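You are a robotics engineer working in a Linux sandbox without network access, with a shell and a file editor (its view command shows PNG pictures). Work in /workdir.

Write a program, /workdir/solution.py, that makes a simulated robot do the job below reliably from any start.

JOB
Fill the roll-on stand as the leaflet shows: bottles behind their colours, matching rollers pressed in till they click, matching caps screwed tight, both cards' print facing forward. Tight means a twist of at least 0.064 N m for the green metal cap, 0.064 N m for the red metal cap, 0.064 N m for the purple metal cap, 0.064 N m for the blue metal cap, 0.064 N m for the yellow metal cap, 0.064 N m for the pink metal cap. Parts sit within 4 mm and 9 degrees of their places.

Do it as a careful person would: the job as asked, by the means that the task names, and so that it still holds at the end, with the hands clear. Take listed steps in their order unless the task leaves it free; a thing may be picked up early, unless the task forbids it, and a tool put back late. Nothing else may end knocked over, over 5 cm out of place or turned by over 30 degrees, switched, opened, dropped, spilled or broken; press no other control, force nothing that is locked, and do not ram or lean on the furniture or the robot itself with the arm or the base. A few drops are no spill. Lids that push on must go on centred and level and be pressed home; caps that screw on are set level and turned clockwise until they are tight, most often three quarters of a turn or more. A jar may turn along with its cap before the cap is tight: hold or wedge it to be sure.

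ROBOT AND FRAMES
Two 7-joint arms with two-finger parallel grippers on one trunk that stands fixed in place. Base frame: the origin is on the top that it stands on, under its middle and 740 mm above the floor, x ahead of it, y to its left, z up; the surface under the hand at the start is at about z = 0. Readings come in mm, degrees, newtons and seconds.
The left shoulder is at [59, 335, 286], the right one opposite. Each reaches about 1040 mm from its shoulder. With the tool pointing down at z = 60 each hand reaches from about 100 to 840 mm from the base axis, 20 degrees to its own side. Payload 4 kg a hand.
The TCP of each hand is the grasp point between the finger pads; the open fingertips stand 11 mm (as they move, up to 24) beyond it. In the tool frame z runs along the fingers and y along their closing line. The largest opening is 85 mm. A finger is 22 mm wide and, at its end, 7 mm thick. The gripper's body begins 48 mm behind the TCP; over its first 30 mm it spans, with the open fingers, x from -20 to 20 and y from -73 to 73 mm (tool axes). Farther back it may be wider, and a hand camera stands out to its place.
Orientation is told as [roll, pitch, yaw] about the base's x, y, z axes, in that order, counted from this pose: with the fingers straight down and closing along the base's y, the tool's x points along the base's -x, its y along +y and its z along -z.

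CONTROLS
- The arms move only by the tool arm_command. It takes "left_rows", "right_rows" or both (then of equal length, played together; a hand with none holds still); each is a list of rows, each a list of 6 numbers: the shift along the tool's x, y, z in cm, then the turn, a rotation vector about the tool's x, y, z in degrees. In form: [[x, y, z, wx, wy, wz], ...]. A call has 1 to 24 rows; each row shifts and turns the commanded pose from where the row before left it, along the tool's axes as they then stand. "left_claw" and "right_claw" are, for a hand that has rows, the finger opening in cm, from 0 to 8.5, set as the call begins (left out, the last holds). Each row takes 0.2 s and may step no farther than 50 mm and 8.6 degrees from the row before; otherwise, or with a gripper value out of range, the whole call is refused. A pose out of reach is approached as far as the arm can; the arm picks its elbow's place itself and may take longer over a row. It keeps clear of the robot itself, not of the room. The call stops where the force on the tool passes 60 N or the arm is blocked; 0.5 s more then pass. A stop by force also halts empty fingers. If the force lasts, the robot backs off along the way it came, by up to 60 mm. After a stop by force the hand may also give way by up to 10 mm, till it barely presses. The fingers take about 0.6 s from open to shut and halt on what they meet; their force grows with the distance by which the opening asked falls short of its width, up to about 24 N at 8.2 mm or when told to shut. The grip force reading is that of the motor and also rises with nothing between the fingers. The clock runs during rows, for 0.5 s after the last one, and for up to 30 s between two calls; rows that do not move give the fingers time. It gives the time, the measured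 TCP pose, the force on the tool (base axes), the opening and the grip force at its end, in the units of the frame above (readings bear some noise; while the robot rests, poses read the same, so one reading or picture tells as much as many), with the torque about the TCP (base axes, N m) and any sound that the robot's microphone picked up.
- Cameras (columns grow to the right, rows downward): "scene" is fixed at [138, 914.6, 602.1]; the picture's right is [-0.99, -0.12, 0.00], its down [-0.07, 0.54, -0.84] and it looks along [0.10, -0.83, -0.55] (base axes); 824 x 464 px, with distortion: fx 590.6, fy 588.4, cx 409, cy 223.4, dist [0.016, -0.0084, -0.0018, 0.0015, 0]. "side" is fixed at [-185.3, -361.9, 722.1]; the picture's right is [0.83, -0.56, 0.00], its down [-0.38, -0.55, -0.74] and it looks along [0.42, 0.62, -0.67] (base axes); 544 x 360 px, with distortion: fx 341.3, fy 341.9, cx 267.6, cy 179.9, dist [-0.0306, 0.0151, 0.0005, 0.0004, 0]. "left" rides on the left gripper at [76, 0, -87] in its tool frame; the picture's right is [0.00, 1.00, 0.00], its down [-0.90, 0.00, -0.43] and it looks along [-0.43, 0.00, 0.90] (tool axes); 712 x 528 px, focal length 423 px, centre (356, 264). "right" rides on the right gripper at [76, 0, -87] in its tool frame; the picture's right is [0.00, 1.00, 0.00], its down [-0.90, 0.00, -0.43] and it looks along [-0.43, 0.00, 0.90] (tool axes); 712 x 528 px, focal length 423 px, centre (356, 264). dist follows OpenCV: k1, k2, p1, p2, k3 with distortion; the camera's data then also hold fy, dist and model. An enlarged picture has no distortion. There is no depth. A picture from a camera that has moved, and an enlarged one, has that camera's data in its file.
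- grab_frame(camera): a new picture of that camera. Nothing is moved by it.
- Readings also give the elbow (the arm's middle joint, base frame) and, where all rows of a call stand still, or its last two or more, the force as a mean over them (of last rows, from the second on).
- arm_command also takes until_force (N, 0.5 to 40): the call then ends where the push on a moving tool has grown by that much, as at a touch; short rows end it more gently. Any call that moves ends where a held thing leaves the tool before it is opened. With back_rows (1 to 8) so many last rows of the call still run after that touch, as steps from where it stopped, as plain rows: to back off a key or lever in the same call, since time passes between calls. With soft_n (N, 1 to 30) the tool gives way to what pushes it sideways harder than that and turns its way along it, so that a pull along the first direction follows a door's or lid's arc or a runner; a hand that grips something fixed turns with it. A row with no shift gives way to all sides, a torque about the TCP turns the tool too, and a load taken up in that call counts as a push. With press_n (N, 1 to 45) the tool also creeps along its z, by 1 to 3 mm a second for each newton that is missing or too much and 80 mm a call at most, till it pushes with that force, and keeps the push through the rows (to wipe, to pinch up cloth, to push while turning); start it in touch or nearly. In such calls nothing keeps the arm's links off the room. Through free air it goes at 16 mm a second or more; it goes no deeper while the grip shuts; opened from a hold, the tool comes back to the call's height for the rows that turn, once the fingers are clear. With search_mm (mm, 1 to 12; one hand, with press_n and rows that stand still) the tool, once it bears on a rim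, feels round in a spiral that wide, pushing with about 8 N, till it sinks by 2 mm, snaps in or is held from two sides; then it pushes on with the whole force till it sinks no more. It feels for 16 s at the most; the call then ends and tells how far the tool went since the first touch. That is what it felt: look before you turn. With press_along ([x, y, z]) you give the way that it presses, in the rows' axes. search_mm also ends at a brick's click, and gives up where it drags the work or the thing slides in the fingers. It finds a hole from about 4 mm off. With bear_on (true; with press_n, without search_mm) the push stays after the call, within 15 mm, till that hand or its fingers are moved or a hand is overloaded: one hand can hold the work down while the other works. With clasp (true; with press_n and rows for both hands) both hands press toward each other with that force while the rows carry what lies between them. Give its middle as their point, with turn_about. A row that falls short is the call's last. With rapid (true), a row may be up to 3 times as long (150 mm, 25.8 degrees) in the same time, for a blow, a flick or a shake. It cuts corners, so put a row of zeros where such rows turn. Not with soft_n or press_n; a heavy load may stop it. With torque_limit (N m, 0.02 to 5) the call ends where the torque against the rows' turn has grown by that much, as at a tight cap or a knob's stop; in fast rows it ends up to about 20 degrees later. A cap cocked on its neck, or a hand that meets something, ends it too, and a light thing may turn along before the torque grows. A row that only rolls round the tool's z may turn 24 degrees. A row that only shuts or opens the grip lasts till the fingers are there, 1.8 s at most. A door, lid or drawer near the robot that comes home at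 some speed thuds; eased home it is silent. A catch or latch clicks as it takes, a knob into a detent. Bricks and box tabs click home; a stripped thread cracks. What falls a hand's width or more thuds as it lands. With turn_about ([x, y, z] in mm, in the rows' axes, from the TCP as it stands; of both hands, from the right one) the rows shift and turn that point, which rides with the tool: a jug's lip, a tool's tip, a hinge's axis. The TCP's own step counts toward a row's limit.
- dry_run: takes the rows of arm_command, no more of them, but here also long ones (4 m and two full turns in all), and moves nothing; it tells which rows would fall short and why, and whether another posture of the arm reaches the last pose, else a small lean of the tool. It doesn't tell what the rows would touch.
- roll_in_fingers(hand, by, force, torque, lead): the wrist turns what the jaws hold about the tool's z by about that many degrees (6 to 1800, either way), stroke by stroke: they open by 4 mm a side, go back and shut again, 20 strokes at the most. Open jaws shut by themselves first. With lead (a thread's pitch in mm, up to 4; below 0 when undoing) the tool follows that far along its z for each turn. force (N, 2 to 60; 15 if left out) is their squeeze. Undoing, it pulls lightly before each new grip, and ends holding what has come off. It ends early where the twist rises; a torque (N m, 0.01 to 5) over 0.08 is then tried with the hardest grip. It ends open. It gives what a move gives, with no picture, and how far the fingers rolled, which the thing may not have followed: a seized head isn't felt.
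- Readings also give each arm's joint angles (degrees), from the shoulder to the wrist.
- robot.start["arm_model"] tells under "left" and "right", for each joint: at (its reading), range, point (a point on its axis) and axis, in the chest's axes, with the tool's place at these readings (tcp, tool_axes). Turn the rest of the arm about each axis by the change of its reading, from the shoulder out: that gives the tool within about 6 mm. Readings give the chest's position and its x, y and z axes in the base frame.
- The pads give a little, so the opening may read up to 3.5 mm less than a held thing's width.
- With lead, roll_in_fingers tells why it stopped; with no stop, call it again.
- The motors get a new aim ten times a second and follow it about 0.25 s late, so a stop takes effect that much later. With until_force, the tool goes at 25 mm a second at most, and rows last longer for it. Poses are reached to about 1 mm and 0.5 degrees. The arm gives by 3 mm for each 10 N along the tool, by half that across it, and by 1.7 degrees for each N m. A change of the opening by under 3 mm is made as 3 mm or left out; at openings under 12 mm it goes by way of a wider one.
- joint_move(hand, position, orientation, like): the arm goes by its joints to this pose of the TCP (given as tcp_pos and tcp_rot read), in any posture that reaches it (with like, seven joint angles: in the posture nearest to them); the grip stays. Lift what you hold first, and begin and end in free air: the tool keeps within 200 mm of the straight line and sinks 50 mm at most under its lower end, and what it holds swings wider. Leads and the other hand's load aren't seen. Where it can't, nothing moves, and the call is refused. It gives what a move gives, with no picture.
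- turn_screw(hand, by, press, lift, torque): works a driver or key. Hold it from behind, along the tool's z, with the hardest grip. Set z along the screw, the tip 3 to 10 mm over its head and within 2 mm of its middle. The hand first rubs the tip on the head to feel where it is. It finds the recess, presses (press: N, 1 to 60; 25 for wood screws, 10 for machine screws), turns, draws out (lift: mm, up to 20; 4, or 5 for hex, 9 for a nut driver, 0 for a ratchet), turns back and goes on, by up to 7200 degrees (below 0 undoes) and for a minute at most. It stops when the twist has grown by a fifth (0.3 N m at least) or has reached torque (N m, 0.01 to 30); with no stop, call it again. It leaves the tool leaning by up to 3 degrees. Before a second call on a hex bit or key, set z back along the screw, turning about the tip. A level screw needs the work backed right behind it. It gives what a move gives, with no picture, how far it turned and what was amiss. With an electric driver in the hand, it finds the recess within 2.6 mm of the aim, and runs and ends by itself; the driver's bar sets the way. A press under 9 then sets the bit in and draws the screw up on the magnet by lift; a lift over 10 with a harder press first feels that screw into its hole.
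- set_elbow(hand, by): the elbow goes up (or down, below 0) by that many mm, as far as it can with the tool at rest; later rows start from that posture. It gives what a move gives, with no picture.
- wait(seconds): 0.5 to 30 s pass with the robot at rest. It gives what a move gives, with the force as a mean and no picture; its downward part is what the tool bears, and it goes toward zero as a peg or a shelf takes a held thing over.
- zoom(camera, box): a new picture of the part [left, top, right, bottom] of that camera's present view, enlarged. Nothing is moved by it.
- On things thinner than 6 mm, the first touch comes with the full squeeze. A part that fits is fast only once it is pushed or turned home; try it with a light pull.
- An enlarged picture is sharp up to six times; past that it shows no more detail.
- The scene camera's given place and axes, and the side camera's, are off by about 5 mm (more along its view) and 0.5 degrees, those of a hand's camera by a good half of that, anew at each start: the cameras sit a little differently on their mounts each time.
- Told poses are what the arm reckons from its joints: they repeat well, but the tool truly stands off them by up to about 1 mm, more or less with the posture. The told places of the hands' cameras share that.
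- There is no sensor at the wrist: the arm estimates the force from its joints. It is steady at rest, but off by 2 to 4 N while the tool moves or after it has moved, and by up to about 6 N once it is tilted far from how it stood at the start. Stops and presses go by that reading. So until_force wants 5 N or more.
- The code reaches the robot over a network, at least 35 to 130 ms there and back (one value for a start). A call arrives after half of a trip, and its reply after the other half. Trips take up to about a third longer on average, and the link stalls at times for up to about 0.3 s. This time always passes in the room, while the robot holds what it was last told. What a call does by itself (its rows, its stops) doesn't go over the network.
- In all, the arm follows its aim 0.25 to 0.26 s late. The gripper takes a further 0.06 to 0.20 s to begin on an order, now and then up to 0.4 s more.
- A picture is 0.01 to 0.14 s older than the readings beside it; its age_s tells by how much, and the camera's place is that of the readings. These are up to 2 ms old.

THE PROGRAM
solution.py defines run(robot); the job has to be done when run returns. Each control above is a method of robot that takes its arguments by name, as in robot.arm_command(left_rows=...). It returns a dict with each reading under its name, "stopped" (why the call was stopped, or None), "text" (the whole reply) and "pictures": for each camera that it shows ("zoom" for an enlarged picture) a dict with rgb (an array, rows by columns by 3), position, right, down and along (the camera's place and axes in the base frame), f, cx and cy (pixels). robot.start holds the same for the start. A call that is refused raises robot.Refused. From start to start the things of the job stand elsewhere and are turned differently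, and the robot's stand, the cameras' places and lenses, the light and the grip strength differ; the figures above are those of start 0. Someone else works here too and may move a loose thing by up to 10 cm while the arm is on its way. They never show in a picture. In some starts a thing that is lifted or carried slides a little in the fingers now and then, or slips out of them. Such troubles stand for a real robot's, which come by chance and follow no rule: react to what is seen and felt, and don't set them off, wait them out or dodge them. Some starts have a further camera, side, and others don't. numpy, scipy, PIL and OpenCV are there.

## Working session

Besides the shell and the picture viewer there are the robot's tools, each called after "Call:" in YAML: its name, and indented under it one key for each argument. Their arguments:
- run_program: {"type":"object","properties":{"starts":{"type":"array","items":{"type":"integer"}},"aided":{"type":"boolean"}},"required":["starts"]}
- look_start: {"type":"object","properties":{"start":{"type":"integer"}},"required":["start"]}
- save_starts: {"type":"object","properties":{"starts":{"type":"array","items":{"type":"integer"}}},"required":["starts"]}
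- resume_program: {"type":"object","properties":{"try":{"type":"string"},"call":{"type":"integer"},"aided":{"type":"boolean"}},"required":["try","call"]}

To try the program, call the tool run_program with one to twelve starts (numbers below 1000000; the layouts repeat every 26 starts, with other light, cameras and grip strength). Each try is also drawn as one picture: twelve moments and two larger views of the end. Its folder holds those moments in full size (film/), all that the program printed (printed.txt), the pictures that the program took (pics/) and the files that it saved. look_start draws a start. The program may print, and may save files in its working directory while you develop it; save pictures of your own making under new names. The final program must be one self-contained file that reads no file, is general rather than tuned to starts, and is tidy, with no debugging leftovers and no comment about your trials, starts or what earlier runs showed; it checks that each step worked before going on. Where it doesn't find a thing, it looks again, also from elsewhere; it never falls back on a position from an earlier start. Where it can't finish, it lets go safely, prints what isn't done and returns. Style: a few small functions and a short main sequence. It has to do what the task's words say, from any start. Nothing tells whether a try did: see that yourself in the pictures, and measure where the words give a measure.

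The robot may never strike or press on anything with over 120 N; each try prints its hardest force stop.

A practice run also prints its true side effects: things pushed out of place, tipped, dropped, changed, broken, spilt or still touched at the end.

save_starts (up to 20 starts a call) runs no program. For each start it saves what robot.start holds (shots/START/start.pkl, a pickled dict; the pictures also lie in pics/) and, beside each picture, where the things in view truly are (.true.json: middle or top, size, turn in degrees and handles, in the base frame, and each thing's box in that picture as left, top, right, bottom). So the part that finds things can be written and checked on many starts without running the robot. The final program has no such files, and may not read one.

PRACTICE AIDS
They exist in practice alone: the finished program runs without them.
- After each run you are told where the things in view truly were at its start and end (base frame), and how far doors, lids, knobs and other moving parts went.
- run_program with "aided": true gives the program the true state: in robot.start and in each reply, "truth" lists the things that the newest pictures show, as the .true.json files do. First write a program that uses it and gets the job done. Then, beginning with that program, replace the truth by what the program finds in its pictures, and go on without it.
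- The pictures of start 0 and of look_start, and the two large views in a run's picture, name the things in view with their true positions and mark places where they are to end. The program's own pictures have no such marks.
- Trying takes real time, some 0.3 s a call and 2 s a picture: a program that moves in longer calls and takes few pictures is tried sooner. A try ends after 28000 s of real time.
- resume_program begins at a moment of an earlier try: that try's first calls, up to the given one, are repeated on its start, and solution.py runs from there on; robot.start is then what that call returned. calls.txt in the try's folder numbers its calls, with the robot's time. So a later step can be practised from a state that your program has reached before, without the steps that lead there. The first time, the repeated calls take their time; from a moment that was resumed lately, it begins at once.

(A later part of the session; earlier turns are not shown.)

Call:
run_program:
  starts: [124,125,126,127,128,129,130,131,132,133,134,135]

```text
start 124: the program ran to its end; ended at 1640 s after 1314 calls; force stops 0; side effects: none; picture: runs/037_start124/film.png
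truly, at the start (base frame, mm): roll-on stand middle [253.0, 239.0, 16.0], turned -60.0 degrees; green roll-on bottle middle [335.0, 330.0, 34.0], turned -135.0 degrees; red roll-on bottle middle [496.0, 416.0, 34.0], turned -123.0 degrees; purple roll-on bottle middle [465.0, 373.0, 34.0], turned -109.0 degrees; blue roll-on bottle middle [303.0, 480.0, 34.0], turned -112.0 degrees; yellow roll-on bottle middle [320.0, 401.0, 34.0], turned -53.0 degrees; pink roll-on bottle middle [400.0, 258.0, 34.0], turned -107.0 degrees; header card middle [536.0, 277.0, 80.0], turned -162.0 degrees; price card middle [525.0, 309.0, 32.0], turned -162.0 degrees; green roller insert middle [340.0, 23.0, 6.0], turned -93.0 degrees; red roller insert middle [108.0, 191.0, 6.0], turned 50.0 degrees; purple roller insert middle [284.0, 91.0, 6.0], turned -172.0 degrees; blue roller insert middle [-4.0, 175.0, 6.0], turned 117.0 degrees; yellow roller insert middle [254.0, -64.0, 6.0], turned -116.0 degrees; pink roller insert middle [354.0, 72.0, 6.0], turned 108.0 degrees; green metal cap middle [90.0, -23.0, 9.0], turned -45.0 degrees
truly, at the end (base frame, mm): roll-on stand middle [261.0, 247.0, 16.0], turned -61.0 degrees; green roll-on bottle middle [261.0, 302.0, 42.0], turned -155.0 degrees; red roll-on bottle middle [284.0, 260.0, 42.0], turned -66.0 degrees; purple roll-on bottle middle [307.0, 218.0, 42.0], turned -155.0 degrees; blue roll-on bottle middle [219.0, 279.0, 42.0], turned -65.0 degrees; yellow roll-on bottle middle [242.0, 237.0, 42.0], turned -66.0 degrees; pink roll-on bottle middle [265.0, 195.0, 42.0], turned -66.0 degrees; header card middle [311.0, 274.0, 83.0], turned -61.0 degrees; price card middle [209.0, 218.0, 35.0], turned -61.0 degrees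; green roller insert middle [261.0, 302.0, 78.0], turned -150.0 degrees; red roller insert middle [284.0, 260.0, 78.0], turned 116.0 degrees; purple roller insert middle [307.0, 218.0, 78.0], turned -138.0 degrees; yellow roller insert middle [242.0, 237.0, 78.0], turned 122.0 degrees; pink roller insert middle [265.0, 195.0, 78.0], turned -168.0 degrees; green metal cap middle [261.0, 302.0, 80.0], turned -86.0 degrees; red metal cap middle [284.0, 260.0, 80.0], turned -97.0 degrees

start 125: the program ran to its end; ended at 1922 s after 1618 calls; force stops 0; side effects: none; picture: runs/037_start125/film.png
truly, at the start (base frame, mm): roll-on stand middle [211.0, -487.0, 16.0], turned -97.0 degrees; green roll-on bottle middle [323.0, -412.0, 34.0], turned -53.0 degrees; red roll-on bottle middle [85.0, -223.0, 34.0], turned -111.0 degrees; purple roll-on bottle middle [46.0, -426.0, 34.0], turned -68.0 degrees; blue roll-on bottle middle [9.0, -262.0, 34.0], turned -55.0 degrees; yellow roll-on bottle middle [171.0, -370.0, 34.0], turned -96.0 degrees; pink roll-on bottle middle [194.0, -287.0, 34.0], turned -59.0 degrees; header card middle [327.0, -268.0, 80.0], turned -99.0 degrees; price card middle [293.0, -262.0, 32.0], turned -99.0 degrees; green roller insert middle [371.0, -454.0, 6.0], turned -97.0 degrees; red roller insert middle [108.0, -524.0, 6.0], turned -157.0 degrees; purple roller insert middle [331.0, -537.0, 6.0], turned -72.0 degrees; blue roller insert middle [75.0, -708.0, 6.0], turned -65.0 degrees; yellow roller insert middle [276.0, -810.0, 6.0], turned 112.0 degrees; pink roller insert middle [369.0, -735.0, 6.0], turned -130.0 degrees; green metal cap middle [208.0, -815.0, 9.0], turned 179.0 degrees
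truly, at the end (base frame, mm): roll-on stand middle [214.0, -488.0, 16.0], turned -97.0 degrees; green roll-on bottle middle [245.0, -443.0, 42.0], turned -101.0 degrees; red roll-on bottle middle [239.0, -491.0, 42.0], turned 169.0 degrees; purple roll-on bottle middle [234.0, -539.0, 42.0], turned -101.0 degrees; blue roll-on bottle middle [197.0, -438.0, 42.0], turned 79.0 degrees; yellow roll-on bottle middle [192.0, -486.0, 42.0], turned -101.0 degrees; pink roll-on bottle middle [186.0, -533.0, 42.0], turned -101.0 degrees; header card middle [266.0, -495.0, 83.0], turned -97.0 degrees; price card middle [154.0, -481.0, 35.0], turned -97.0 degrees; green roller insert middle [245.0, -443.0, 78.0], turned -133.0 degrees; red roller insert middle [239.0, -491.0, 78.0], turned 166.0 degrees; purple roller insert middle [234.0, -539.0, 78.0], turned -132.0 degrees; blue roller insert middle [197.0, -438.0, 78.0], turned 121.0 degrees; yellow roller insert middle [192.0, -486.0, 78.0], turned 120.0 degrees; pink roller insert middle [186.0, -533.0, 78.0], turned 152.0 degrees; green metal cap middle [245.0, -443.0, 80.0], turned -11.0 degrees

start 126: the program ran to its end; ended at 1507 s after 1232 calls; force stops 0; side effects: none; picture: runs/037_start126/film.png
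truly, at the start (base frame, mm): roll-on stand middle [201.0, 133.0, 16.0], turned 6.0 degrees; green roll-on bottle middle [332.0, 216.0, 34.0], turned -103.0 degrees; red roll-on bottle middle [271.0, 438.0, 34.0], turned -64.0 degrees; purple roll-on bottle middle [316.0, 278.0, 34.0], turned -72.0 degrees; blue roll-on bottle middle [185.0, 352.0, 34.0], turned -98.0 degrees; yellow roll-on bottle middle [201.0, 242.0, 34.0], turned -120.0 degrees; pink roll-on bottle middle [246.0, 366.0, 34.0], turned -122.0 degrees; header card middle [370.0, 389.0, 80.0], turned -105.0 degrees; price card middle [337.0, 398.0, 32.0], turned -105.0 degrees; green roller insert middle [149.0, -30.0, 6.0], turned -25.0 degrees; red roller insert middle [392.0, 213.0, 6.0], turned 160.0 degrees; purple roller insert middle [109.0, -89.0, 6.0], turned 47.0 degrees; blue roller insert middle [404.0, -140.0, 6.0], turned -19.0 degrees; yellow roller insert middle [343.0, 98.0, 6.0], turned -125.0 degrees; pink roller insert middle [381.0, -203.0, 6.0], turned 61.0 degrees; green metal cap middle [104.0, -26.0, 15.0], turned -80.0 degrees
truly, at the end (base frame, mm): roll-on stand middle [199.0, 136.0, 16.0], turned 5.0 degrees; green roll-on bottle middle [149.0, 158.0, 42.0], turned -89.0 degrees; red roll-on bottle middle [197.0, 162.0, 42.0], turned -180.0 degrees; purple roll-on bottle middle [245.0, 166.0, 42.0], turned -89.0 degrees; blue roll-on bottle middle [153.0, 110.0, 42.0], turned -88.0 degrees; yellow roll-on bottle middle [201.0, 114.0, 42.0], turned -88.0 degrees; pink roll-on bottle middle [249.0, 118.0, 42.0], turned -180.0 degrees; header card middle [195.0, 191.0, 83.0], turned 5.0 degrees; price card middle [205.0, 76.0, 35.0], turned 5.0 degrees; green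 roller insert middle [149.0, 158.0, 78.0], turned -132.0 degrees; red roller insert middle [197.0, 162.0, 78.0], turned -132.0 degrees; purple roller insert middle [245.0, 166.0, 78.0], turned 160.0 degrees; blue roller insert middle [153.0, 110.0, 78.0], turned -146.0 degrees; yellow roller insert middle [201.0, 114.0, 78.0], turned -121.0 degrees; pink roller insert middle [249.0, 118.0, 78.0], turned -117.0 degrees; green metal cap middle [149.0, 158.0, 80.0], turned -98.0 degrees

start 127: the program ran to its end; ended at 1454 s after 1218 calls; force stops 0; side effects: none; picture: runs/037_start127/film.png
truly, at the start (base frame, mm): roll-on stand middle [220.0, 131.0, 16.0], turned -92.0 degrees; green roll-on bottle middle [241.0, 256.0, 34.0], turned -98.0 degrees; red roll-on bottle middle [146.0, 385.0, 34.0], turned -88.0 degrees; purple roll-on bottle middle [295.0, 256.0, 34.0], turned -71.0 degrees; blue roll-on bottle middle [186.0, 332.0, 34.0], turned -79.0 degrees; yellow roll-on bottle middle [106.0, 155.0, 34.0], turned -16.0 degrees; pink roll-on bottle middle [246.0, 306.0, 34.0], turned -105.0 degrees; header card middle [404.0, 277.0, 80.0], turned -72.0 degrees; price card middle [372.0, 266.0, 32.0], turned -72.0 degrees; green roller insert middle [326.0, 114.0, 6.0], turned 130.0 degrees; red roller insert middle [407.0, 109.0, 6.0], turned -8.0 degrees; purple roller insert middle [307.0, 5.0, 6.0], turned 95.0 degrees; blue roller insert middle [119.0, -114.0, 6.0], turned 177.0 degrees; yellow roller insert middle [297.0, -240.0, 6.0], turned 43.0 degrees; pink roller insert middle [139.0, -220.0, 6.0], turned -152.0 degrees; green metal cap middle [192.0, -145.0, 15.0], turned -57.0 degrees
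truly, at the end (base frame, mm): roll-on stand middle [226.0, 132.0, 16.0], turned -93.0 degrees; green roll-on bottle middle [255.0, 178.0, 42.0], turned -98.0 degrees; red roll-on bottle middle [252.0, 130.0, 42.0], turned -98.0 degrees; purple roll-on bottle middle [250.0, 83.0, 42.0], turned -98.0 degrees; blue roll-on bottle middle [207.0, 181.0, 42.0], turned -97.0 degrees; yellow roll-on bottle middle [204.0, 133.0, 42.0], turned -7.0 degrees; pink roll-on bottle middle [202.0, 85.0, 42.0], turned -98.0 degrees; header card middle [281.0, 129.0, 83.0], turned -94.0 degrees; price card middle [167.0, 136.0, 35.0], turned -93.0 degrees; green roller insert middle [255.0, 178.0, 78.0], turned -146.0 degrees; red roller insert middle [252.0, 130.0, 78.0], turned -96.0 degrees; purple roller insert middle [250.0, 83.0, 78.0], turned -171.0 degrees; blue roller insert middle [207.0, 181.0, 78.0], turned 160.0 degrees; yellow roller insert middle [204.0, 133.0, 78.0], turned 160.0 degrees; pink roller insert middle [202.0, 85.0, 78.0], turned 152.0 degrees; green metal cap middle [255.0, 178.0, 80.0], turned -116.0 degrees

start 128: the program ran to its end; ended at 1661 s after 1364 calls; force stops 0; side effects: none; picture: runs/037_start128/film.png
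truly, at the start (base frame, mm): roll-on stand middle [275.0, 152.0, 16.0], turned -92.0 degrees; green roll-on bottle middle [118.0, 184.0, 34.0], turned -52.0 degrees; red roll-on bottle middle [276.0, 428.0, 34.0], turned -127.0 degrees; purple roll-on bottle middle [116.0, 246.0, 34.0], turned 78.0 degrees; blue roll-on bottle middle [161.0, 422.0, 34.0], turned 114.0 degrees; yellow roll-on bottle middle [268.0, 287.0, 34.0], turned -76.0 degrees; pink roll-on bottle middle [215.0, 362.0, 34.0], turned -62.0 degrees; header card middle [441.0, 237.0, 80.0], turned -90.0 degrees; price card middle [406.0, 237.0, 32.0], turned -90.0 degrees; green roller insert middle [125.0, -13.0, 6.0], turned 132.0 degrees; red roller insert middle [317.0, -151.0, 6.0], turned 105.0 degrees; purple roller insert middle [279.0, -131.0, 6.0], turned -161.0 degrees; blue roller insert middle [332.0, 34.0, 6.0], turned -31.0 degrees; yellow roller insert middle [437.0, 33.0, 6.0], turned 103.0 degrees; pink roller insert middle [145.0, -80.0, 6.0], turned -164.0 degrees; green metal cap middle [179.0, -148.0, 15.0], turned -126.0 degrees
truly, at the end (base frame, mm): roll-on stand middle [273.0, 152.0, 16.0], turned -93.0 degrees; green roll-on bottle middle [302.0, 199.0, 42.0], turned -98.0 degrees; red roll-on bottle middle [299.0, 151.0, 42.0], turned -98.0 degrees; purple roll-on bottle middle [296.0, 103.0, 42.0], turned 83.0 degrees; blue roll-on bottle middle [254.0, 202.0, 42.0], turned 82.0 degrees; yellow roll-on bottle middle [251.0, 154.0, 42.0], turned -98.0 degrees; pink roll-on bottle middle [248.0, 106.0, 42.0], turned -98.0 degrees; header card middle [328.0, 148.0, 83.0], turned -94.0 degrees; price card middle [213.0, 157.0, 35.0], turned -94.0 degrees; green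 roller insert middle [302.0, 199.0, 78.0], turned -152.0 degrees; red roller insert middle [299.0, 151.0, 78.0], turned -144.0 degrees; purple roller insert middle [296.0, 103.0, 78.0], turned -155.0 degrees; blue roller insert middle [254.0, 202.0, 78.0], turned 121.0 degrees; yellow roller insert middle [251.0, 154.0, 78.0], turned 64.0 degrees; pink roller insert middle [248.0, 106.0, 78.0], turned -160.0 degrees; green metal cap middle [302.0, 199.0, 80.0], turned -127.0 degrees

start 129: the program ran to its end; ended at 1614 s after 1373 calls; force stops 0; side effects: none; picture: runs/037_start129/film.png
truly, at the start (base frame, mm): roll-on stand middle [252.0, 186.0, 16.0], turned -102.0 degrees; green roll-on bottle middle [423.0, 244.0, 34.0], turned 152.0 degrees; red roll-on bottle middle [282.0, 439.0, 34.0], turned -116.0 degrees; purple roll-on bottle middle [126.0, 278.0, 34.0], turned -110.0 degrees; blue roll-on bottle middle [200.0, 351.0, 34.0], turned 29.0 degrees; yellow roll-on bottle middle [243.0, 319.0, 34.0], turned -72.0 degrees; pink roll-on bottle middle [352.0, 327.0, 34.0], turned -87.0 degrees; header card middle [440.0, 396.0, 80.0], turned -86.0 degrees; price card middle [406.0, 394.0, 32.0], turned -86.0 degrees; green roller insert middle [451.0, 47.0, 6.0], turned 124.0 degrees; red roller insert middle [234.0, -109.0, 6.0], turned 119.0 degrees; purple roller insert middle [137.0, 35.0, 6.0], turned 116.0 degrees; blue roller insert middle [449.0, 125.0, 6.0], turned -94.0 degrees; yellow roller insert middle [317.0, -173.0, 6.0], turned -115.0 degrees; pink roller insert middle [93.0, 31.0, 6.0], turned -137.0 degrees; green metal cap middle [171.0, -29.0, 9.0], turned -171.0 degrees
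truly, at the end (base frame, mm): roll-on stand middle [253.0, 187.0, 16.0], turned -103.0 degrees; green roll-on bottle middle [289.0, 228.0, 42.0], turned 163.0 degrees; red roll-on bottle middle [279.0, 181.0, 42.0], turned -107.0 degrees; purple roll-on bottle middle [268.0, 134.0, 42.0], turned -107.0 degrees; blue roll-on bottle middle [242.0, 239.0, 42.0], turned -17.0 degrees; yellow roll-on bottle middle [232.0, 192.0, 42.0], turned -107.0 degrees; pink roll-on bottle middle [221.0, 145.0, 42.0], turned -107.0 degrees; header card middle [309.0, 175.0, 83.0], turned -103.0 degrees; price card middle [195.0, 200.0, 35.0], turned -103.0 degrees; green roller insert middle [289.0, 228.0, 78.0], turned -134.0 degrees; red roller insert middle [279.0, 181.0, 78.0], turned -153.0 degrees; purple roller insert middle [268.0, 134.0, 78.0], turned 77.0 degrees; blue roller insert middle [242.0, 239.0, 78.0], turned 118.0 degrees; yellow roller insert middle [232.0, 192.0, 78.0], turned 131.0 degrees; pink roller insert middle [221.0, 145.0, 78.0], turned 14.0 degrees; green metal cap middle [289.0, 228.0, 80.0], turned -58.0 degrees

start 130: the program ran to its end; ended at 1544 s after 1324 calls; force stops 0; side effects: none; picture: runs/037_start130/film.png
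truly, at the start (base frame, mm): roll-on stand middle [299.0, 186.0, 16.0], turned -85.0 degrees; green roll-on bottle middle [444.0, 232.0, 34.0], turned -99.0 degrees; red roll-on bottle middle [182.0, 394.0, 34.0], turned -90.0 degrees; purple roll-on bottle middle [240.0, 381.0, 34.0], turned -67.0 degrees; blue roll-on bottle middle [202.0, 451.0, 34.0], turned -83.0 degrees; yellow roll-on bottle middle [129.0, 276.0, 34.0], turned -122.0 degrees; pink roll-on bottle middle [271.0, 429.0, 34.0], turned -86.0 degrees; header card middle [414.0, 400.0, 80.0], turned -95.0 degrees; price card middle [380.0, 403.0, 32.0], turned -95.0 degrees; green roller insert middle [329.0, 337.0, 6.0], turned -130.0 degrees; red roller insert middle [399.0, -119.0, 6.0], turned -135.0 degrees; purple roller insert middle [176.0, 186.0, 6.0], turned 22.0 degrees; blue roller insert middle [196.0, 259.0, 6.0], turned 119.0 degrees; yellow roller insert middle [170.0, -166.0, 6.0], turned 79.0 degrees; pink roller insert middle [106.0, 96.0, 6.0], turned 86.0 degrees; green metal cap middle [167.0, -15.0, 15.0], turned -94.0 degrees
truly, at the end (base frame, mm): roll-on stand middle [300.0, 185.0, 16.0], turned -85.0 degrees; green roll-on bottle middle [322.0, 235.0, 42.0], turned -88.0 degrees; red roll-on bottle middle [326.0, 187.0, 42.0], turned -89.0 degrees; purple roll-on bottle middle [330.0, 139.0, 42.0], turned -90.0 degrees; blue roll-on bottle middle [275.0, 231.0, 42.0], turned -90.0 degrees; yellow roll-on bottle middle [278.0, 184.0, 42.0], turned -89.0 degrees; pink roll-on bottle middle [282.0, 136.0, 42.0], turned -179.0 degrees; header card middle [358.0, 189.0, 83.0], turned -85.0 degrees; price card middle [241.0, 180.0, 35.0], turned -86.0 degrees; green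 roller insert middle [322.0, 235.0, 78.0], turned 134.0 degrees; red roller insert middle [326.0, 187.0, 78.0], turned -131.0 degrees; purple roller insert middle [330.0, 139.0, 78.0], turned -128.0 degrees; blue roller insert middle [275.0, 231.0, 78.0], turned 89.0 degrees; yellow roller insert middle [278.0, 184.0, 78.0], turned -138.0 degrees; pink roller insert middle [282.0, 136.0, 78.0], turned 92.0 degrees; green metal cap middle [322.0, 235.0, 80.0], turned -95.0 degrees

start 131: the program ran to its end; ended at 1812 s after 1489 calls; force stops 0; side effects: none; picture: runs/037_start131/film.png
truly, at the start (base frame, mm): roll-on stand middle [237.0, 235.0, 16.0], turned -130.0 degrees; green roll-on bottle middle [308.0, 358.0, 34.0], turned -132.0 degrees; red roll-on bottle middle [396.0, 294.0, 34.0], turned -151.0 degrees; purple roll-on bottle middle [323.0, 404.0, 34.0], turned -106.0 degrees; blue roll-on bottle middle [366.0, 480.0, 34.0], turned -97.0 degrees; yellow roll-on bottle middle [193.0, 337.0, 34.0], turned -117.0 degrees; pink roll-on bottle middle [360.0, 381.0, 34.0], turned -148.0 degrees; header card middle [465.0, 220.0, 80.0], turned -124.0 degrees; price card middle [437.0, 239.0, 32.0], turned -124.0 degrees; green roller insert middle [11.0, 212.0, 6.0], turned 83.0 degrees; red roller insert middle [268.0, -50.0, 6.0], turned 117.0 degrees; purple roller insert middle [312.0, 94.0, 6.0], turned -104.0 degrees; blue roller insert middle [69.0, 232.0, 6.0], turned 17.0 degrees; yellow roller insert middle [113.0, 263.0, 6.0], turned -165.0 degrees; pink roller insert middle [203.0, -73.0, 6.0], turned -112.0 degrees; green metal cap middle [22.0, 79.0, 9.0], turned -72.0 degrees
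truly, at the end (base frame, mm): roll-on stand middle [244.0, 223.0, 16.0], turned -132.0 degrees; green roll-on bottle middle [295.0, 242.0, 42.0], turned -135.0 degrees; red roll-on bottle middle [263.0, 206.0, 42.0], turned -136.0 degrees; purple roll-on bottle middle [231.0, 170.0, 42.0], turned -46.0 degrees; blue roll-on bottle middle [259.0, 274.0, 42.0], turned -46.0 degrees; yellow roll-on bottle middle [227.0, 238.0, 42.0], turned -136.0 degrees; pink roll-on bottle middle [195.0, 202.0, 42.0], turned -136.0 degrees; header card middle [286.0, 185.0, 83.0], turned -132.0 degrees; price card middle [199.0, 264.0, 35.0], turned -131.0 degrees; green roller insert middle [295.0, 242.0, 78.0], turned 104.0 degrees; red roller insert middle [263.0, 206.0, 78.0], turned 87.0 degrees; purple roller insert middle [231.0, 170.0, 78.0], turned -168.0 degrees; blue roller insert middle [259.0, 274.0, 78.0], turned 106.0 degrees; yellow roller insert middle [227.0, 238.0, 78.0], turned 121.0 degrees; pink roller insert middle [195.0, 202.0, 78.0], turned -108.0 degrees; green metal cap middle [295.0, 242.0, 80.0], turned -158.0 degrees

start 132: the program ran to its end; ended at 1756 s after 1450 calls; force stops 0; side effects: none; picture: runs/037_start132/film.png
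truly, at the start (base frame, mm): roll-on stand middle [236.0, 235.0, 16.0], turned 143.0 degrees; green roll-on bottle middle [388.0, 256.0, 34.0], turned -113.0 degrees; red roll-on bottle middle [467.0, 392.0, 34.0], turned 15.0 degrees; purple roll-on bottle middle [268.0, 384.0, 34.0], turned -130.0 degrees; blue roll-on bottle middle [359.0, 511.0, 34.0], turned -128.0 degrees; yellow roll-on bottle middle [350.0, 304.0, 34.0], turned -70.0 degrees; pink roll-on bottle middle [333.0, 398.0, 34.0], turned -158.0 degrees; header card middle [533.0, 294.0, 80.0], turned -110.0 degrees; price card middle [501.0, 306.0, 32.0], turned -110.0 degrees; green roller insert middle [278.0, -30.0, 6.0], turned 174.0 degrees; red roller insert middle [336.0, 89.0, 6.0], turned 140.0 degrees; purple roller insert middle [288.0, 120.0, 6.0], turned -138.0 degrees; blue roller insert middle [382.0, 60.0, 6.0], turned 148.0 degrees; pink roller insert middle [384.0, 143.0, 6.0], turned -156.0 degrees; green metal cap middle [114.0, -40.0, 15.0], turned -103.0 degrees; red metal cap middle [129.0, 62.0, 9.0], turned 112.0 degrees
truly, at the end (base frame, mm): roll-on stand middle [235.0, 224.0, 16.0], turned 141.0 degrees; green roll-on bottle middle [256.0, 174.0, 42.0], turned -133.0 degrees; red roll-on bottle middle [218.0, 204.0, 42.0], turned -132.0 degrees; purple roll-on bottle middle [181.0, 234.0, 42.0], turned -133.0 degrees; blue roll-on bottle middle [286.0, 211.0, 42.0], turned -133.0 degrees; yellow roll-on bottle middle [249.0, 241.0, 42.0], turned -43.0 degrees; pink roll-on bottle middle [211.0, 271.0, 42.0], turned -133.0 degrees; header card middle [200.0, 181.0, 83.0], turned 141.0 degrees; price card middle [273.0, 270.0, 35.0], turned 141.0 degrees;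 green roller insert middle [256.0, 174.0, 78.0], turned -147.0 degrees; red roller insert middle [218.0, 204.0, 78.0], turned 137.0 degrees; purple roller insert middle [181.0, 234.0, 78.0], turned 117.0 degrees; blue roller insert middle [286.0, 211.0, 78.0], turned -121.0 degrees; green metal cap middle [256.0, 174.0, 80.0], turned -86.0 degrees; red metal cap middle [218.0, 204.0, 80.0], turned -115.0 degrees; purple metal cap middle [181.0, 234.0, 80.0], turned -123.0 degrees

start 133: the program ran to its end; ended at 1591 s after 1268 calls; force stops 0; side effects: none; picture: runs/037_start133/film.png
truly, at the start (base frame, mm): roll-on stand middle [255.0, 142.0, 16.0], turned -89.0 degrees; green roll-on bottle middle [251.0, 303.0, 34.0], turned 19.0 degrees; red roll-on bottle middle [151.0, 296.0, 34.0], turned -112.0 degrees; purple roll-on bottle middle [149.0, 356.0, 34.0], turned 106.0 degrees; blue roll-on bottle middle [208.0, 416.0, 34.0], turned -83.0 degrees; yellow roll-on bottle middle [217.0, 342.0, 34.0], turned -79.0 degrees; pink roll-on bottle middle [189.0, 284.0, 34.0], turned -87.0 degrees; header card middle [362.0, 366.0, 80.0], turned -105.0 degrees; price card middle [329.0, 374.0, 32.0], turned -105.0 degrees; green roller insert middle [360.0, 210.0, 6.0], turned -7.0 degrees; red roller insert middle [386.0, 91.0, 6.0], turned 123.0 degrees; purple roller insert middle [136.0, -136.0, 6.0], turned -147.0 degrees; blue roller insert middle [219.0, -181.0, 6.0], turned 72.0 degrees; yellow roller insert middle [432.0, 68.0, 6.0], turned -124.0 degrees; pink roller insert middle [458.0, -141.0, 6.0], turned -105.0 degrees; green metal cap middle [208.0, -103.0, 9.0], turned 5.0 degrees
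truly, at the end (base frame, mm): roll-on stand middle [259.0, 142.0, 16.0], turned -91.0 degrees; green roll-on bottle middle [286.0, 190.0, 42.0], turned -5.0 degrees; red roll-on bottle middle [285.0, 142.0, 42.0], turned -95.0 degrees; purple roll-on bottle middle [284.0, 94.0, 42.0], turned 85.0 degrees; blue roll-on bottle middle [238.0, 191.0, 42.0], turned -95.0 degrees; yellow roll-on bottle middle [237.0, 143.0, 42.0], turned 175.0 degrees; pink roll-on bottle middle [236.0, 95.0, 42.0], turned -95.0 degrees; header card middle [314.0, 142.0, 83.0], turned -91.0 degrees; price card middle [199.0, 144.0, 35.0], turned -91.0 degrees; green roller insert middle [286.0, 190.0, 78.0], turned -111.0 degrees; red roller insert middle [285.0, 142.0, 78.0], turned -143.0 degrees; purple roller insert middle [284.0, 94.0, 78.0], turned -174.0 degrees; blue roller insert middle [238.0, 191.0, 78.0], turned 148.0 degrees; yellow roller insert middle [237.0, 143.0, 78.0], turned -139.0 degrees; pink roller insert middle [236.0, 95.0, 78.0], turned -167.0 degrees; green metal cap middle [286.0, 190.0, 80.0], turned -3.0 degrees

start 134: the program ran to its end; ended at 1436 s after 1193 calls; force stops 0; side effects: none; picture: runs/037_start134/film.png
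truly, at the start (base frame, mm): roll-on stand middle [238.0, 46.0, 16.0], turned 23.0 degrees; green roll-on bottle middle [284.0, 203.0, 34.0], turned -90.0 degrees; red roll-on bottle middle [154.0, 306.0, 34.0], turned -108.0 degrees; purple roll-on bottle middle [121.0, 200.0, 34.0], turned -65.0 degrees; blue roll-on bottle middle [178.0, 239.0, 34.0], turned -95.0 degrees; yellow roll-on bottle middle [226.0, 206.0, 34.0], turned -103.0 degrees; pink roll-on bottle middle [278.0, 286.0, 34.0], turned -120.0 degrees; header card middle [384.0, 284.0, 80.0], turned -104.0 degrees; price card middle [351.0, 292.0, 32.0], turned -104.0 degrees; green roller insert middle [128.0, -230.0, 6.0], turned 164.0 degrees; red roller insert middle [270.0, -325.0, 6.0], turned 54.0 degrees; purple roller insert middle [134.0, -171.0, 6.0], turned -12.0 degrees; blue roller insert middle [371.0, 143.0, 6.0], turned 102.0 degrees; yellow roller insert middle [398.0, -8.0, 6.0], turned -166.0 degrees; pink roller insert middle [99.0, -121.0, 6.0], turned 158.0 degrees; green metal cap middle [278.0, -269.0, 9.0], turned 57.0 degrees
truly, at the end (base frame, mm): roll-on stand middle [231.0, 57.0, 16.0], turned 21.0 degrees; green roll-on bottle middle [177.0, 64.0, 42.0], turned -162.0 degrees; red roll-on bottle middle [222.0, 81.0, 42.0], turned -74.0 degrees; purple roll-on bottle middle [267.0, 99.0, 42.0], turned -73.0 degrees; blue roll-on bottle middle [194.0, 19.0, 42.0], turned -73.0 degrees; yellow roll-on bottle middle [239.0, 37.0, 42.0], turned -74.0 degrees; pink roll-on bottle middle [284.0, 54.0, 42.0], turned -164.0 degrees; header card middle [211.0, 108.0, 83.0], turned 21.0 degrees; price card middle [253.0, 1.0, 35.0], turned 21.0 degrees; green roller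 insert middle [177.0, 64.0, 78.0], turned -117.0 degrees; red roller insert middle [222.0, 81.0, 78.0], turned 162.0 degrees; purple roller insert middle [267.0, 99.0, 78.0], turned -159.0 degrees; blue roller insert middle [194.0, 19.0, 78.0], turned -115.0 degrees; yellow roller insert middle [239.0, 37.0, 78.0], turned -117.0 degrees; pink roller insert middle [284.0, 54.0, 78.0], turned -177.0 degrees; green metal cap middle [177.0, 64.0, 80.0], turned -112.0 degrees

start 135: the program ran to its end; ended at 1646 s after 1391 calls; force stops 0; side effects: none; picture: runs/037_start135/film.png
truly, at the start (base frame, mm): roll-on stand middle [262.0, 121.0, 16.0], turned -136.0 degrees; green roll-on bottle middle [296.0, 306.0, 34.0], turned -162.0 degrees; red roll-on bottle middle [469.0, 329.0, 34.0], turned -141.0 degrees; purple roll-on bottle middle [245.0, 277.0, 34.0], turned -154.0 degrees; blue roll-on bottle middle [318.0, 366.0, 34.0], turned -149.0 degrees; yellow roll-on bottle middle [235.0, 325.0, 34.0], turned 155.0 degrees; pink roll-on bottle middle [369.0, 241.0, 34.0], turned 164.0 degrees; header card middle [477.0, 206.0, 80.0], turned -143.0 degrees; price card middle [456.0, 233.0, 32.0], turned -143.0 degrees; green roller insert middle [287.0, -15.0, 6.0], turned 110.0 degrees; red roller insert middle [175.0, 236.0, 6.0], turned -53.0 degrees; purple roller insert middle [163.0, -18.0, 6.0], turned 49.0 degrees; blue roller insert middle [89.0, -110.0, 6.0], turned 86.0 degrees; yellow roller insert middle [73.0, -147.0, 6.0], turned -141.0 degrees; pink roller insert middle [41.0, 206.0, 6.0], turned -64.0 degrees; green metal cap middle [78.0, 158.0, 9.0], turned -109.0 degrees
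truly, at the end (base frame, mm): roll-on stand middle [263.0, 122.0, 16.0], turned -137.0 degrees; green roll-on bottle middle [316.0, 135.0, 42.0], turned -142.0 degrees; red roll-on bottle middle [281.0, 103.0, 42.0], turned -142.0 degrees; purple roll-on bottle middle [245.0, 70.0, 42.0], turned -142.0 degrees; blue roll-on bottle middle [284.0, 171.0, 42.0], turned -142.0 degrees; yellow roll-on bottle middle [248.0, 138.0, 42.0], turned 128.0 degrees; pink roll-on bottle middle [213.0, 105.0, 42.0], turned 128.0 degrees; header card middle [300.0, 81.0, 83.0], turned -137.0 degrees; price card middle [460.0, 232.0, 59.0], turned -143.0 degrees; green roller insert middle [316.0, 135.0, 78.0], turned 155.0 degrees; red roller insert middle [281.0, 103.0, 78.0], turned 82.0 degrees; purple roller insert middle [245.0, 70.0, 78.0], turned 63.0 degrees; blue roller insert middle [284.0, 171.0, 78.0], turned 110.0 degrees; yellow roller insert middle [248.0, 138.0, 78.0], turned -169.0 degrees; green metal cap middle [316.0, 135.0, 80.0], turned 155.0 degrees; red metal cap middle [281.0, 103.0, 80.0], turned -146.0 degrees
Not done: the price card isn't set in
```

View /workdir/runs/037_start135/film.png

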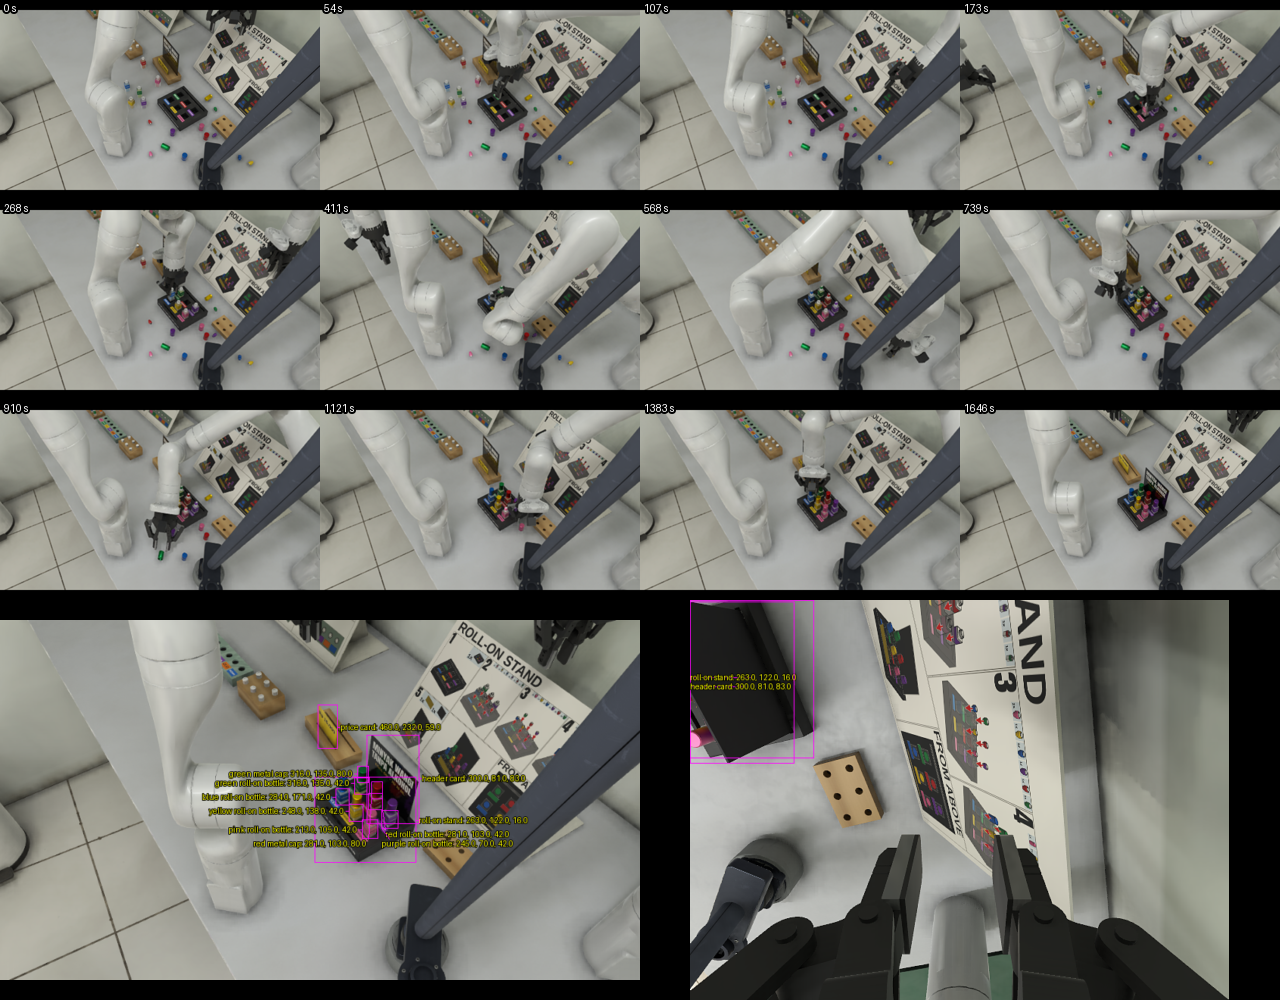

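```bash
cd /workdir; ls runs/037_start135 runs/037_start135/pics | tail -30; tail -150 runs/037_start135/calls.txt | cut -c1-200
```

```text
912_zoom.json
912_zoom.png
915_zoom.json
915_zoom.png
922_zoom.json
922_zoom.png
924_zoom.json
924_zoom.png
925_zoom.json
925_zoom.png
938_zoom.json
938_zoom.png
941_zoom.json
941_zoom.png
944_zoom.json
944_zoom.png
952_zoom.json
952_zoom.png
954_zoom.json
954_zoom.png
955_zoom.json
955_zoom.png
968_zoom.json
968_zoom.png
971_zoom.json
971_zoom.png
974_zoom.json
974_zoom.png
990_zoom.json
990_zoom.png
1242 1448.8 s arm_command
1243 1451.1 s arm_command
1244 1452.2 s arm_command
1245 1454.5 s arm_command
1246 1454.6 s zoom
1247 1455.9 s arm_command
1248 1458.0 s arm_command
1249 1459.2 s arm_command
1250 1461.5 s arm_command
1251 1461.5 s zoom
1252 1463.0 s arm_command
1253 1465.9 s arm_command
1254 1467.8 s arm_command
1255 1470.1 s arm_command
1256 1470.2 s zoom
1257 1471.5 s arm_command
1258 1473.7 s arm_command
1259 1475.1 s arm_command
1260 1477.4 s arm_command
1261 1477.5 s zoom
1262 1479.2 s arm_command
1263 1481.3 s arm_command
1264 1482.5 s arm_command
1265 1484.8 s arm_command
1266 1484.8 s zoom
1267 1496.9 s roll_in_fingers
1268 1498.3 s arm_command
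1269 1498.3 s zoom
1270 1500.0 s arm_command
1271 1501.6 s arm_command
1272 1502.5 s arm_command
1273 1502.6 s zoom
1274 1503.9 s arm_command
1275 1504.8 s arm_command
1276 1504.9 s zoom
1277 1505.3 s dry_run
1278 1506.9 s arm_command
1279 1507.0 s zoom
1280 1508.0 s arm_command
1281 1509.2 s arm_command
1282 1509.3 s zoom
1283 1510.7 s arm_command
1284 1512.9 s arm_command
1285 1514.0 s arm_command
1286 1516.3 s arm_command
1287 1517.5 s set_elbow
1288 1517.6 s zoom
1289 1518.6 s arm_command
1290 1519.8 s arm_command
1291 1522.0 s arm_command
1292 1523.1 s arm_command
1293 1525.4 s arm_command
1294 1526.6 s set_elbow
1295 1526.7 s zoom
1296 1528.2 s arm_command
1297 1530.4 s arm_command
1298 1531.5 s arm_command
1299 1533.8 s arm_command
1300 1535.0 s set_elbow
1301 1535.1 s zoom
1302 1536.5 s arm_command
1303 1538.7 s arm_command
1304 1539.9 s arm_command
1305 1542.2 s arm_command
1306 1543.3 s set_elbow
1307 1543.4 s zoom
1308 1544.5 s arm_command
1309 1545.6 s arm_command
1310 1547.8 s arm_command
1311 1549.0 s arm_command
1312 1551.3 s arm_command
1313 1552.4 s set_elbow
1314 1552.5 s zoom
1315 1553.8 s arm_command
1316 1556.0 s arm_command
1317 1557.3 s arm_command
1318 1559.6 s arm_command
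1319 1560.8 s set_elbow
1320 1560.9 s zoom
1321 1573.0 s roll_in_fingers
1322 1574.4 s arm_command
1323 1574.4 s zoom
1324 1575.5 s arm_command
1325 1576.9 s arm_command
1326 1578.5 s arm_command
1327 1579.5 s arm_command
1328 1579.5 s zoom
1329 1580.8 s arm_command
1330 1581.8 s arm_command
1331 1581.8 s zoom
1332 1582.1 s dry_run
1333 1584.7 s arm_command
1334 1584.8 s zoom
1335 1586.2 s dry_run
1336 1590.1 s arm_command
1337 1590.2 s dry_run
1338 1595.0 s arm_command
1339 1595.1 s zoom
1340 1597.4 s arm_command
1341 1598.7 s arm_command
1342 1599.7 s arm_command
1343 1601.0 s arm_command
1344 1602.0 s arm_command
1345 1602.1 s dry_run
1346 1604.1 s arm_command
1347 1604.2 s zoom
1348 1607.6 s arm_command
1349 1607.6 s zoom
1350 1608.9 s arm_command
1351 1609.7 s arm_command
1352 1610.5 s arm_command
1353 1611.2 s arm_command
1354 1612.0 s arm_command
1355 1612.8 s arm_command
1356 1613.5 s arm_command
1357 1614.3 s arm_command
1358 1615.1 s arm_command
1359 1615.9 s arm_command
1360 1616.6 s arm_command
1361 1617.8 s arm_command
1362 1618.8 s arm_command
1363 1618.9 s dry_run
1364 1622.7 s arm_command
1365 1622.8 s zoom
1366 1624.4 s dry_run
1367 1627.4 s arm_command
1368 1628.5 s set_elbow
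1369 1628.5 s zoom
1370 1630.9 s arm_command
1371 1632.1 s arm_command
1372 1633.5 s arm_command
1373 1634.5 s arm_command
1374 1636.1 s arm_command
1375 1637.1 s arm_command
1376 1637.2 s dry_run
1377 1638.1 s arm_command
1378 1638.2 s dry_run
1379 1640.0 s arm_command
1380 1640.1 s dry_run
1381 1641.1 s arm_command
1382 1641.2 s dry_run
1383 1642.2 s arm_command
1384 1642.2 s dry_run
1385 1643.2 s arm_command
1386 1643.3 s dry_run
1387 1644.3 s arm_command
1388 1644.4 s dry_run
1389 1645.3 s arm_command
1390 1645.4 s dry_run
1391 1646.4 s arm_command
```

```bash
cd /workdir; cp solution.py dev/final_037.py; mkdir -p dev/src_037; cp src/* dev/src_037/; ls runs/037_start135/film; ls runs/037_start135/pics | sort -n | tail -8; cat dev/hooks.py; cat > solution.py <<'E'
def run(robot):
    print(robot.start["text"])
    r=robot.grab_frame(camera="scene")
    print(r["text"])
    print(r.get("truth"))
    r=robot.grab_frame(camera="left")
    r=robot.grab_frame(camera="right")
    r=robot.wait(seconds=2)
    print(r["text"])
E
```

```text
00_0s.png
01_54s.png
02_107s.png
03_173s.png
04_268s.png
05_411s.png
06_568s.png
07_739s.png
08_910s.png
09_1121s.png
10_1383s.png
11_1646s.png
1412_zoom.json
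1412_zoom.png
1414_zoom.json
1414_zoom.png
1431_zoom.json
1431_zoom.png
1435_zoom.json
1435_zoom.png


import time as _t, pickle as _pk
np.set_printoptions(precision=1, suppress=True, linewidth=200)
LIMIT=globals().get('LIMIT',3300)
class _Spy:
    def __init__(s, robot): s.r=robot; s.start=robot.start; s.t=0; s.n=0; s.t0=_t.time(); s.log=open('log.txt','w'); s.truth={}; s.last=None; s.Refused=robot.Refused
    def __getattr__(s, name):
        def call(**k):
            if s.n>4500 or _t.time()-s.t0>LIMIT: print('WATCHDOG'); raise SystemExit
            t=_t.time(); r=getattr(s.r,name)(**k); s.t=r.get('time',s.t)
            s.last=r if 'left_moment' in r else getattr(s,'last',None); s.n+=1; side=k.get('hand') or ('left' if 'left_rows' in k else 'right')
            extra=[l[:260] for l in r['text'].split('\n') if not l.startswith(('left_','right_','chest','time','left joints','right joints','hardest','stops so','right hand out of reach, app','left hand out of reach, app'))]
            if name in('zoom','grab_frame'): line=f"{k}"
            elif name=='dry_run': line=side[0]+' '+r['text'][:200]
            else: line=f"{side[0]} n{len(k.get(side+'_rows',[]))} p{np.array(r[side+'_tcp_pos'])} r{np.array(r[side+'_tcp_rot']).round()} F{r[side+'_contact_force'][2]} w{r[side+'_opening']} J{np.array(r[side+'_joint angles']).round()} { {a:b for a,b in k.items() if 'rows' not in a} or ''} {extra or ''}"
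            s.log.write(f"[{s.t:.1f}] {name[:5]} {line}\n"); s.log.flush()
            for x in r.get('truth') or []: s.truth[x['name']]=x
            return r
        return call
_run=run
def run(robot):
    global SPY
    if 'arm_model' in robot.start and robot.start.get('time',0)<1: _pk.dump(robot.start,open('start.pkl','wb'))
    SPY=_Spy(robot); t=_t.time(); c=_t.process_time()
    try:
        _run(SPY); job=globals().get('JOB')
        if job and job.stand.pose is not None: job.face(job.stand.points(), 400, slant=35, side=bearing(-job.stand.pose[:3, 1]), through=job.things).picture(job.stand.points(), 90)
    except Exception:
        import traceback; print(traceback.format_exc()[-700:])
    finally: print('real',round(_t.time()-t),'cpu',round(_t.process_time()-c))
def note(*a):
    SPY.log.write('   # '+' '.join(map(str,a))+'\n'); SPY.log.flush()

def save(job,f=None):
    st=dict(poses={t.name:t.pose for t in job.things},off={a.side:a.camera.offset for a in job.arms},slip={a.side:a.slip for a in job.arms},
        things={t.name:(t.base and t.base.name,t.local,t.last_seen) for t in job.things},gains={a.side:a.camera.gains for a in job.arms},
        aim={a.side:(a.aim,a.claw) for a in job.arms},ready=[a.side for a in job.ready])
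    _pk.dump(st,open(f or f'state{SPY.n}.pkl','wb')); note('call',SPY.n)
def _true(thing):
    n=thing.name.replace('bottle','roll-on bottle').replace('roller','roller insert').replace('cap','metal cap')
    return SPY.truth.get(n)
def true_in_hand(arm,thing,held):
    t=_true(thing)
    return t and ('true',apply(inv(arm.pose),t['centre'])-held[:3,3],t['tilt'])
def true_turn(arm,cap):
    if not SPY.truth or cap.colours[0] not in('green','red'): return ''
    arm.picture(apply(arm.pose,[(0,0,0)]),60); c=_true(cap); b=SPY.truth[cap.colours[0]+' roll-on bottle']
    return c and (c['centre'][2],wrap(c['yaw']-b['yaw']),b['yaw'],SPY.truth['roll-on stand']['yaw'])
def logged(job,step,t):
    globals()['JOB']=job
    if not globals().get('SAVED'): save(job,'found.pkl'); globals()['SAVED']=1
    note('=====',step.__name__,t.name); save(job); ok=step(t)
    if not ok: note('FAILED',step.__name__,t.name); print('failed',step.__name__,t.name,round(SPY.t))
    return ok

def moment(arm): return SPY.last and ('M',[round(float(x),3) for x in SPY.last[arm.side+'_moment']],'F',SPY.last[arm.side+'_contact_force'])
```

Call:
resume_program:
  try: "037_start135"
  call: 1373
  aided: true

```text
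start 135: the program ran to its end; ended at 1637 s after 4 calls; force stops 0; side effects: none; picture: runs/038_start135/film.png
truly, at the start (base frame, mm): roll-on stand middle [262.0, 121.0, 16.0], turned -136.0 degrees; green roll-on bottle middle [296.0, 306.0, 34.0], turned -162.0 degrees; red roll-on bottle middle [469.0, 329.0, 34.0], turned -141.0 degrees; purple roll-on bottle middle [245.0, 277.0, 34.0], turned -154.0 degrees; blue roll-on bottle middle [318.0, 366.0, 34.0], turned -149.0 degrees; yellow roll-on bottle middle [235.0, 325.0, 34.0], turned 155.0 degrees; pink roll-on bottle middle [369.0, 241.0, 34.0], turned 164.0 degrees; header card middle [477.0, 206.0, 80.0], turned -143.0 degrees; price card middle [456.0, 233.0, 32.0], turned -143.0 degrees; green roller insert middle [287.0, -15.0, 6.0], turned 110.0 degrees; red roller insert middle [175.0, 236.0, 6.0], turned -53.0 degrees; purple roller insert middle [163.0, -18.0, 6.0], turned 49.0 degrees; blue roller insert middle [89.0, -110.0, 6.0], turned 86.0 degrees; yellow roller insert middle [73.0, -147.0, 6.0], turned -141.0 degrees; pink roller insert middle [41.0, 206.0, 6.0], turned -64.0 degrees; green metal cap middle [78.0, 158.0, 9.0], turned -109.0 degrees
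truly, at the end (base frame, mm): roll-on stand middle [263.0, 122.0, 16.0], turned -137.0 degrees; green roll-on bottle middle [316.0, 135.0, 42.0], turned -142.0 degrees; red roll-on bottle middle [281.0, 103.0, 42.0], turned -142.0 degrees; purple roll-on bottle middle [245.0, 70.0, 42.0], turned -142.0 degrees; blue roll-on bottle middle [284.0, 171.0, 42.0], turned -142.0 degrees; yellow roll-on bottle middle [248.0, 138.0, 42.0], turned 128.0 degrees; pink roll-on bottle middle [213.0, 105.0, 42.0], turned 128.0 degrees; header card middle [300.0, 81.0, 83.0], turned -137.0 degrees; price card middle [460.0, 232.0, 59.0], turned -143.0 degrees; green roller insert middle [316.0, 135.0, 78.0], turned 155.0 degrees; red roller insert middle [281.0, 103.0, 78.0], turned 82.0 degrees; purple roller insert middle [245.0, 70.0, 78.0], turned 63.0 degrees; blue roller insert middle [284.0, 171.0, 78.0], turned 110.0 degrees; yellow roller insert middle [248.0, 138.0, 78.0], turned -169.0 degrees; green metal cap middle [316.0, 135.0, 80.0], turned 155.0 degrees; red metal cap middle [281.0, 103.0, 80.0], turned -146.0 degrees
_z': [8.0, 75.0]}, {'name': 'blue roll-on bottle', 'centre': [284.0, 171.0, 42.0], 'size': [20.0, 20.0, 67.0], 'yaw': -142.0, 'tilt': 0, 'foot_top_z': [8.0, 75.0]}, {'name': 'yellow roll-on bottle', 'centre': [248.0, 138.0, 42.0], 'size': [20.0, 20.0, 67.0], 'yaw': 128.0, 'tilt': 0, 'foot_top_z': [8.0, 75.0]}, {'name': 'pink roll-on bottle', 'centre': [213.0, 105.0, 42.0], 'size': [20.0, 20.0, 67.0], 'yaw': 128.0, 'tilt': 0, 'foot_top_z': [8.0, 75.0]}, {'name': 'header card', 'centre': [300.0, 81.0, 83.0], 'size': [140.0, 2.0, 150.0], 'yaw': -137.0, 'tilt': 0, 'foot_top_z': [8.0, 158.0]}, {'name': 'price card', 'centre': [460.0, 232.0, 59.0], 'size':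 [90.0, 2.0, 54.0], 'yaw': -143.0, 'tilt': 0, 'foot_top_z': [32.0, 86.0]}, {'name': 'green roller insert', 'centre': [316.0, 135.0, 78.0], 'size': [12.0, 12.0, 20.0], 'yaw': 155.0, 'tilt': 0, 'foot_top_z': [68.0, 89.0]}, {'name': 'red roller insert', 'centre': [281.0, 103.0, 78.0], 'size': [12.0, 12.0, 20.0], 'yaw': 82.0, 'tilt': 0, 'foot_top_z': [68.0, 89.0]}, {'name': 'purple roller insert', 'centre': [245.0, 70.0, 78.0], 'size': [12.0, 12.0, 20.0], 'yaw': 63.0, 'tilt': 0, 'foot_top_z': [68.0, 89.0]}, {'name': 'blue roller insert', 'centre': [284.0, 171.0, 78.0], 'size': [12.0, 12.0, 20.0], 'yaw': 110.0, 'tilt': 0, 'foot_top_z': [68.0, 89.0]}, {'name': 'yellow roller insert', 'centre': [248.0, 138.0, 78.0], 'size': [12.0, 12.0, 20.0], 'yaw': -169.0, 'tilt': 0, 'foot_top_z': [68.0, 89.0]}, {'name': 'green metal cap', 'centre': [316.0, 135.0, 80.0], 'size': [19.0, 19.0, 30.0], 'yaw': 155.0, 'tilt': 0, 'foot_top_z': [65.0, 95.0]}, {'name': 'red metal cap', 'centre': [281.0, 103.0, 80.0], 'size': [19.0, 19.0, 30.0], 'yaw': -146.0, 'tilt': 0, 'foot_top_z': [65.0, 95.0]}]
time: 1637.3
left_tcp_pos: [459.4, 235.1, 121.7]
left_tcp_rot: [0.0, -5.9, -142.6]
left_contact_force: [-0.5, 0.2, -0.6]
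left_mean force: [-0.49, 0.16, -0.62]
left_moment: [0.05, -0.12, -0.13]
left_opening: 0.0
left_gripper_force: 32.2
left_joint angles: [-6.5, 32.2, -23.8, 104.5, 10.2, 49.7, -58.6]
left_elbow: [280.0, 360.9, 643.0]
right_tcp_pos: [379.7, -143.7, 365.1]
right_tcp_rot: [0.5, 0.1, -149.8]
right_contact_force: [0.6, 1.1, -0.4]
right_mean force: [0.52, 1.15, -0.37]
right_moment: [-0.06, 0.15, 0.07]
right_opening: 28.5
right_gripper_force: 0.2
right_joint angles: [49.6, 7.5, 22.6, 88.1, -2.5, 84.8, 3.3]
right_elbow: [102.0, -290.1, 703.1]
chest position: [0.0, 0.1, 285.8]
chest axes: [[1.0, 0.0, 0.0], [0.0, 1.0, 0.0], [0.0, 0.0, 1.0]]
```

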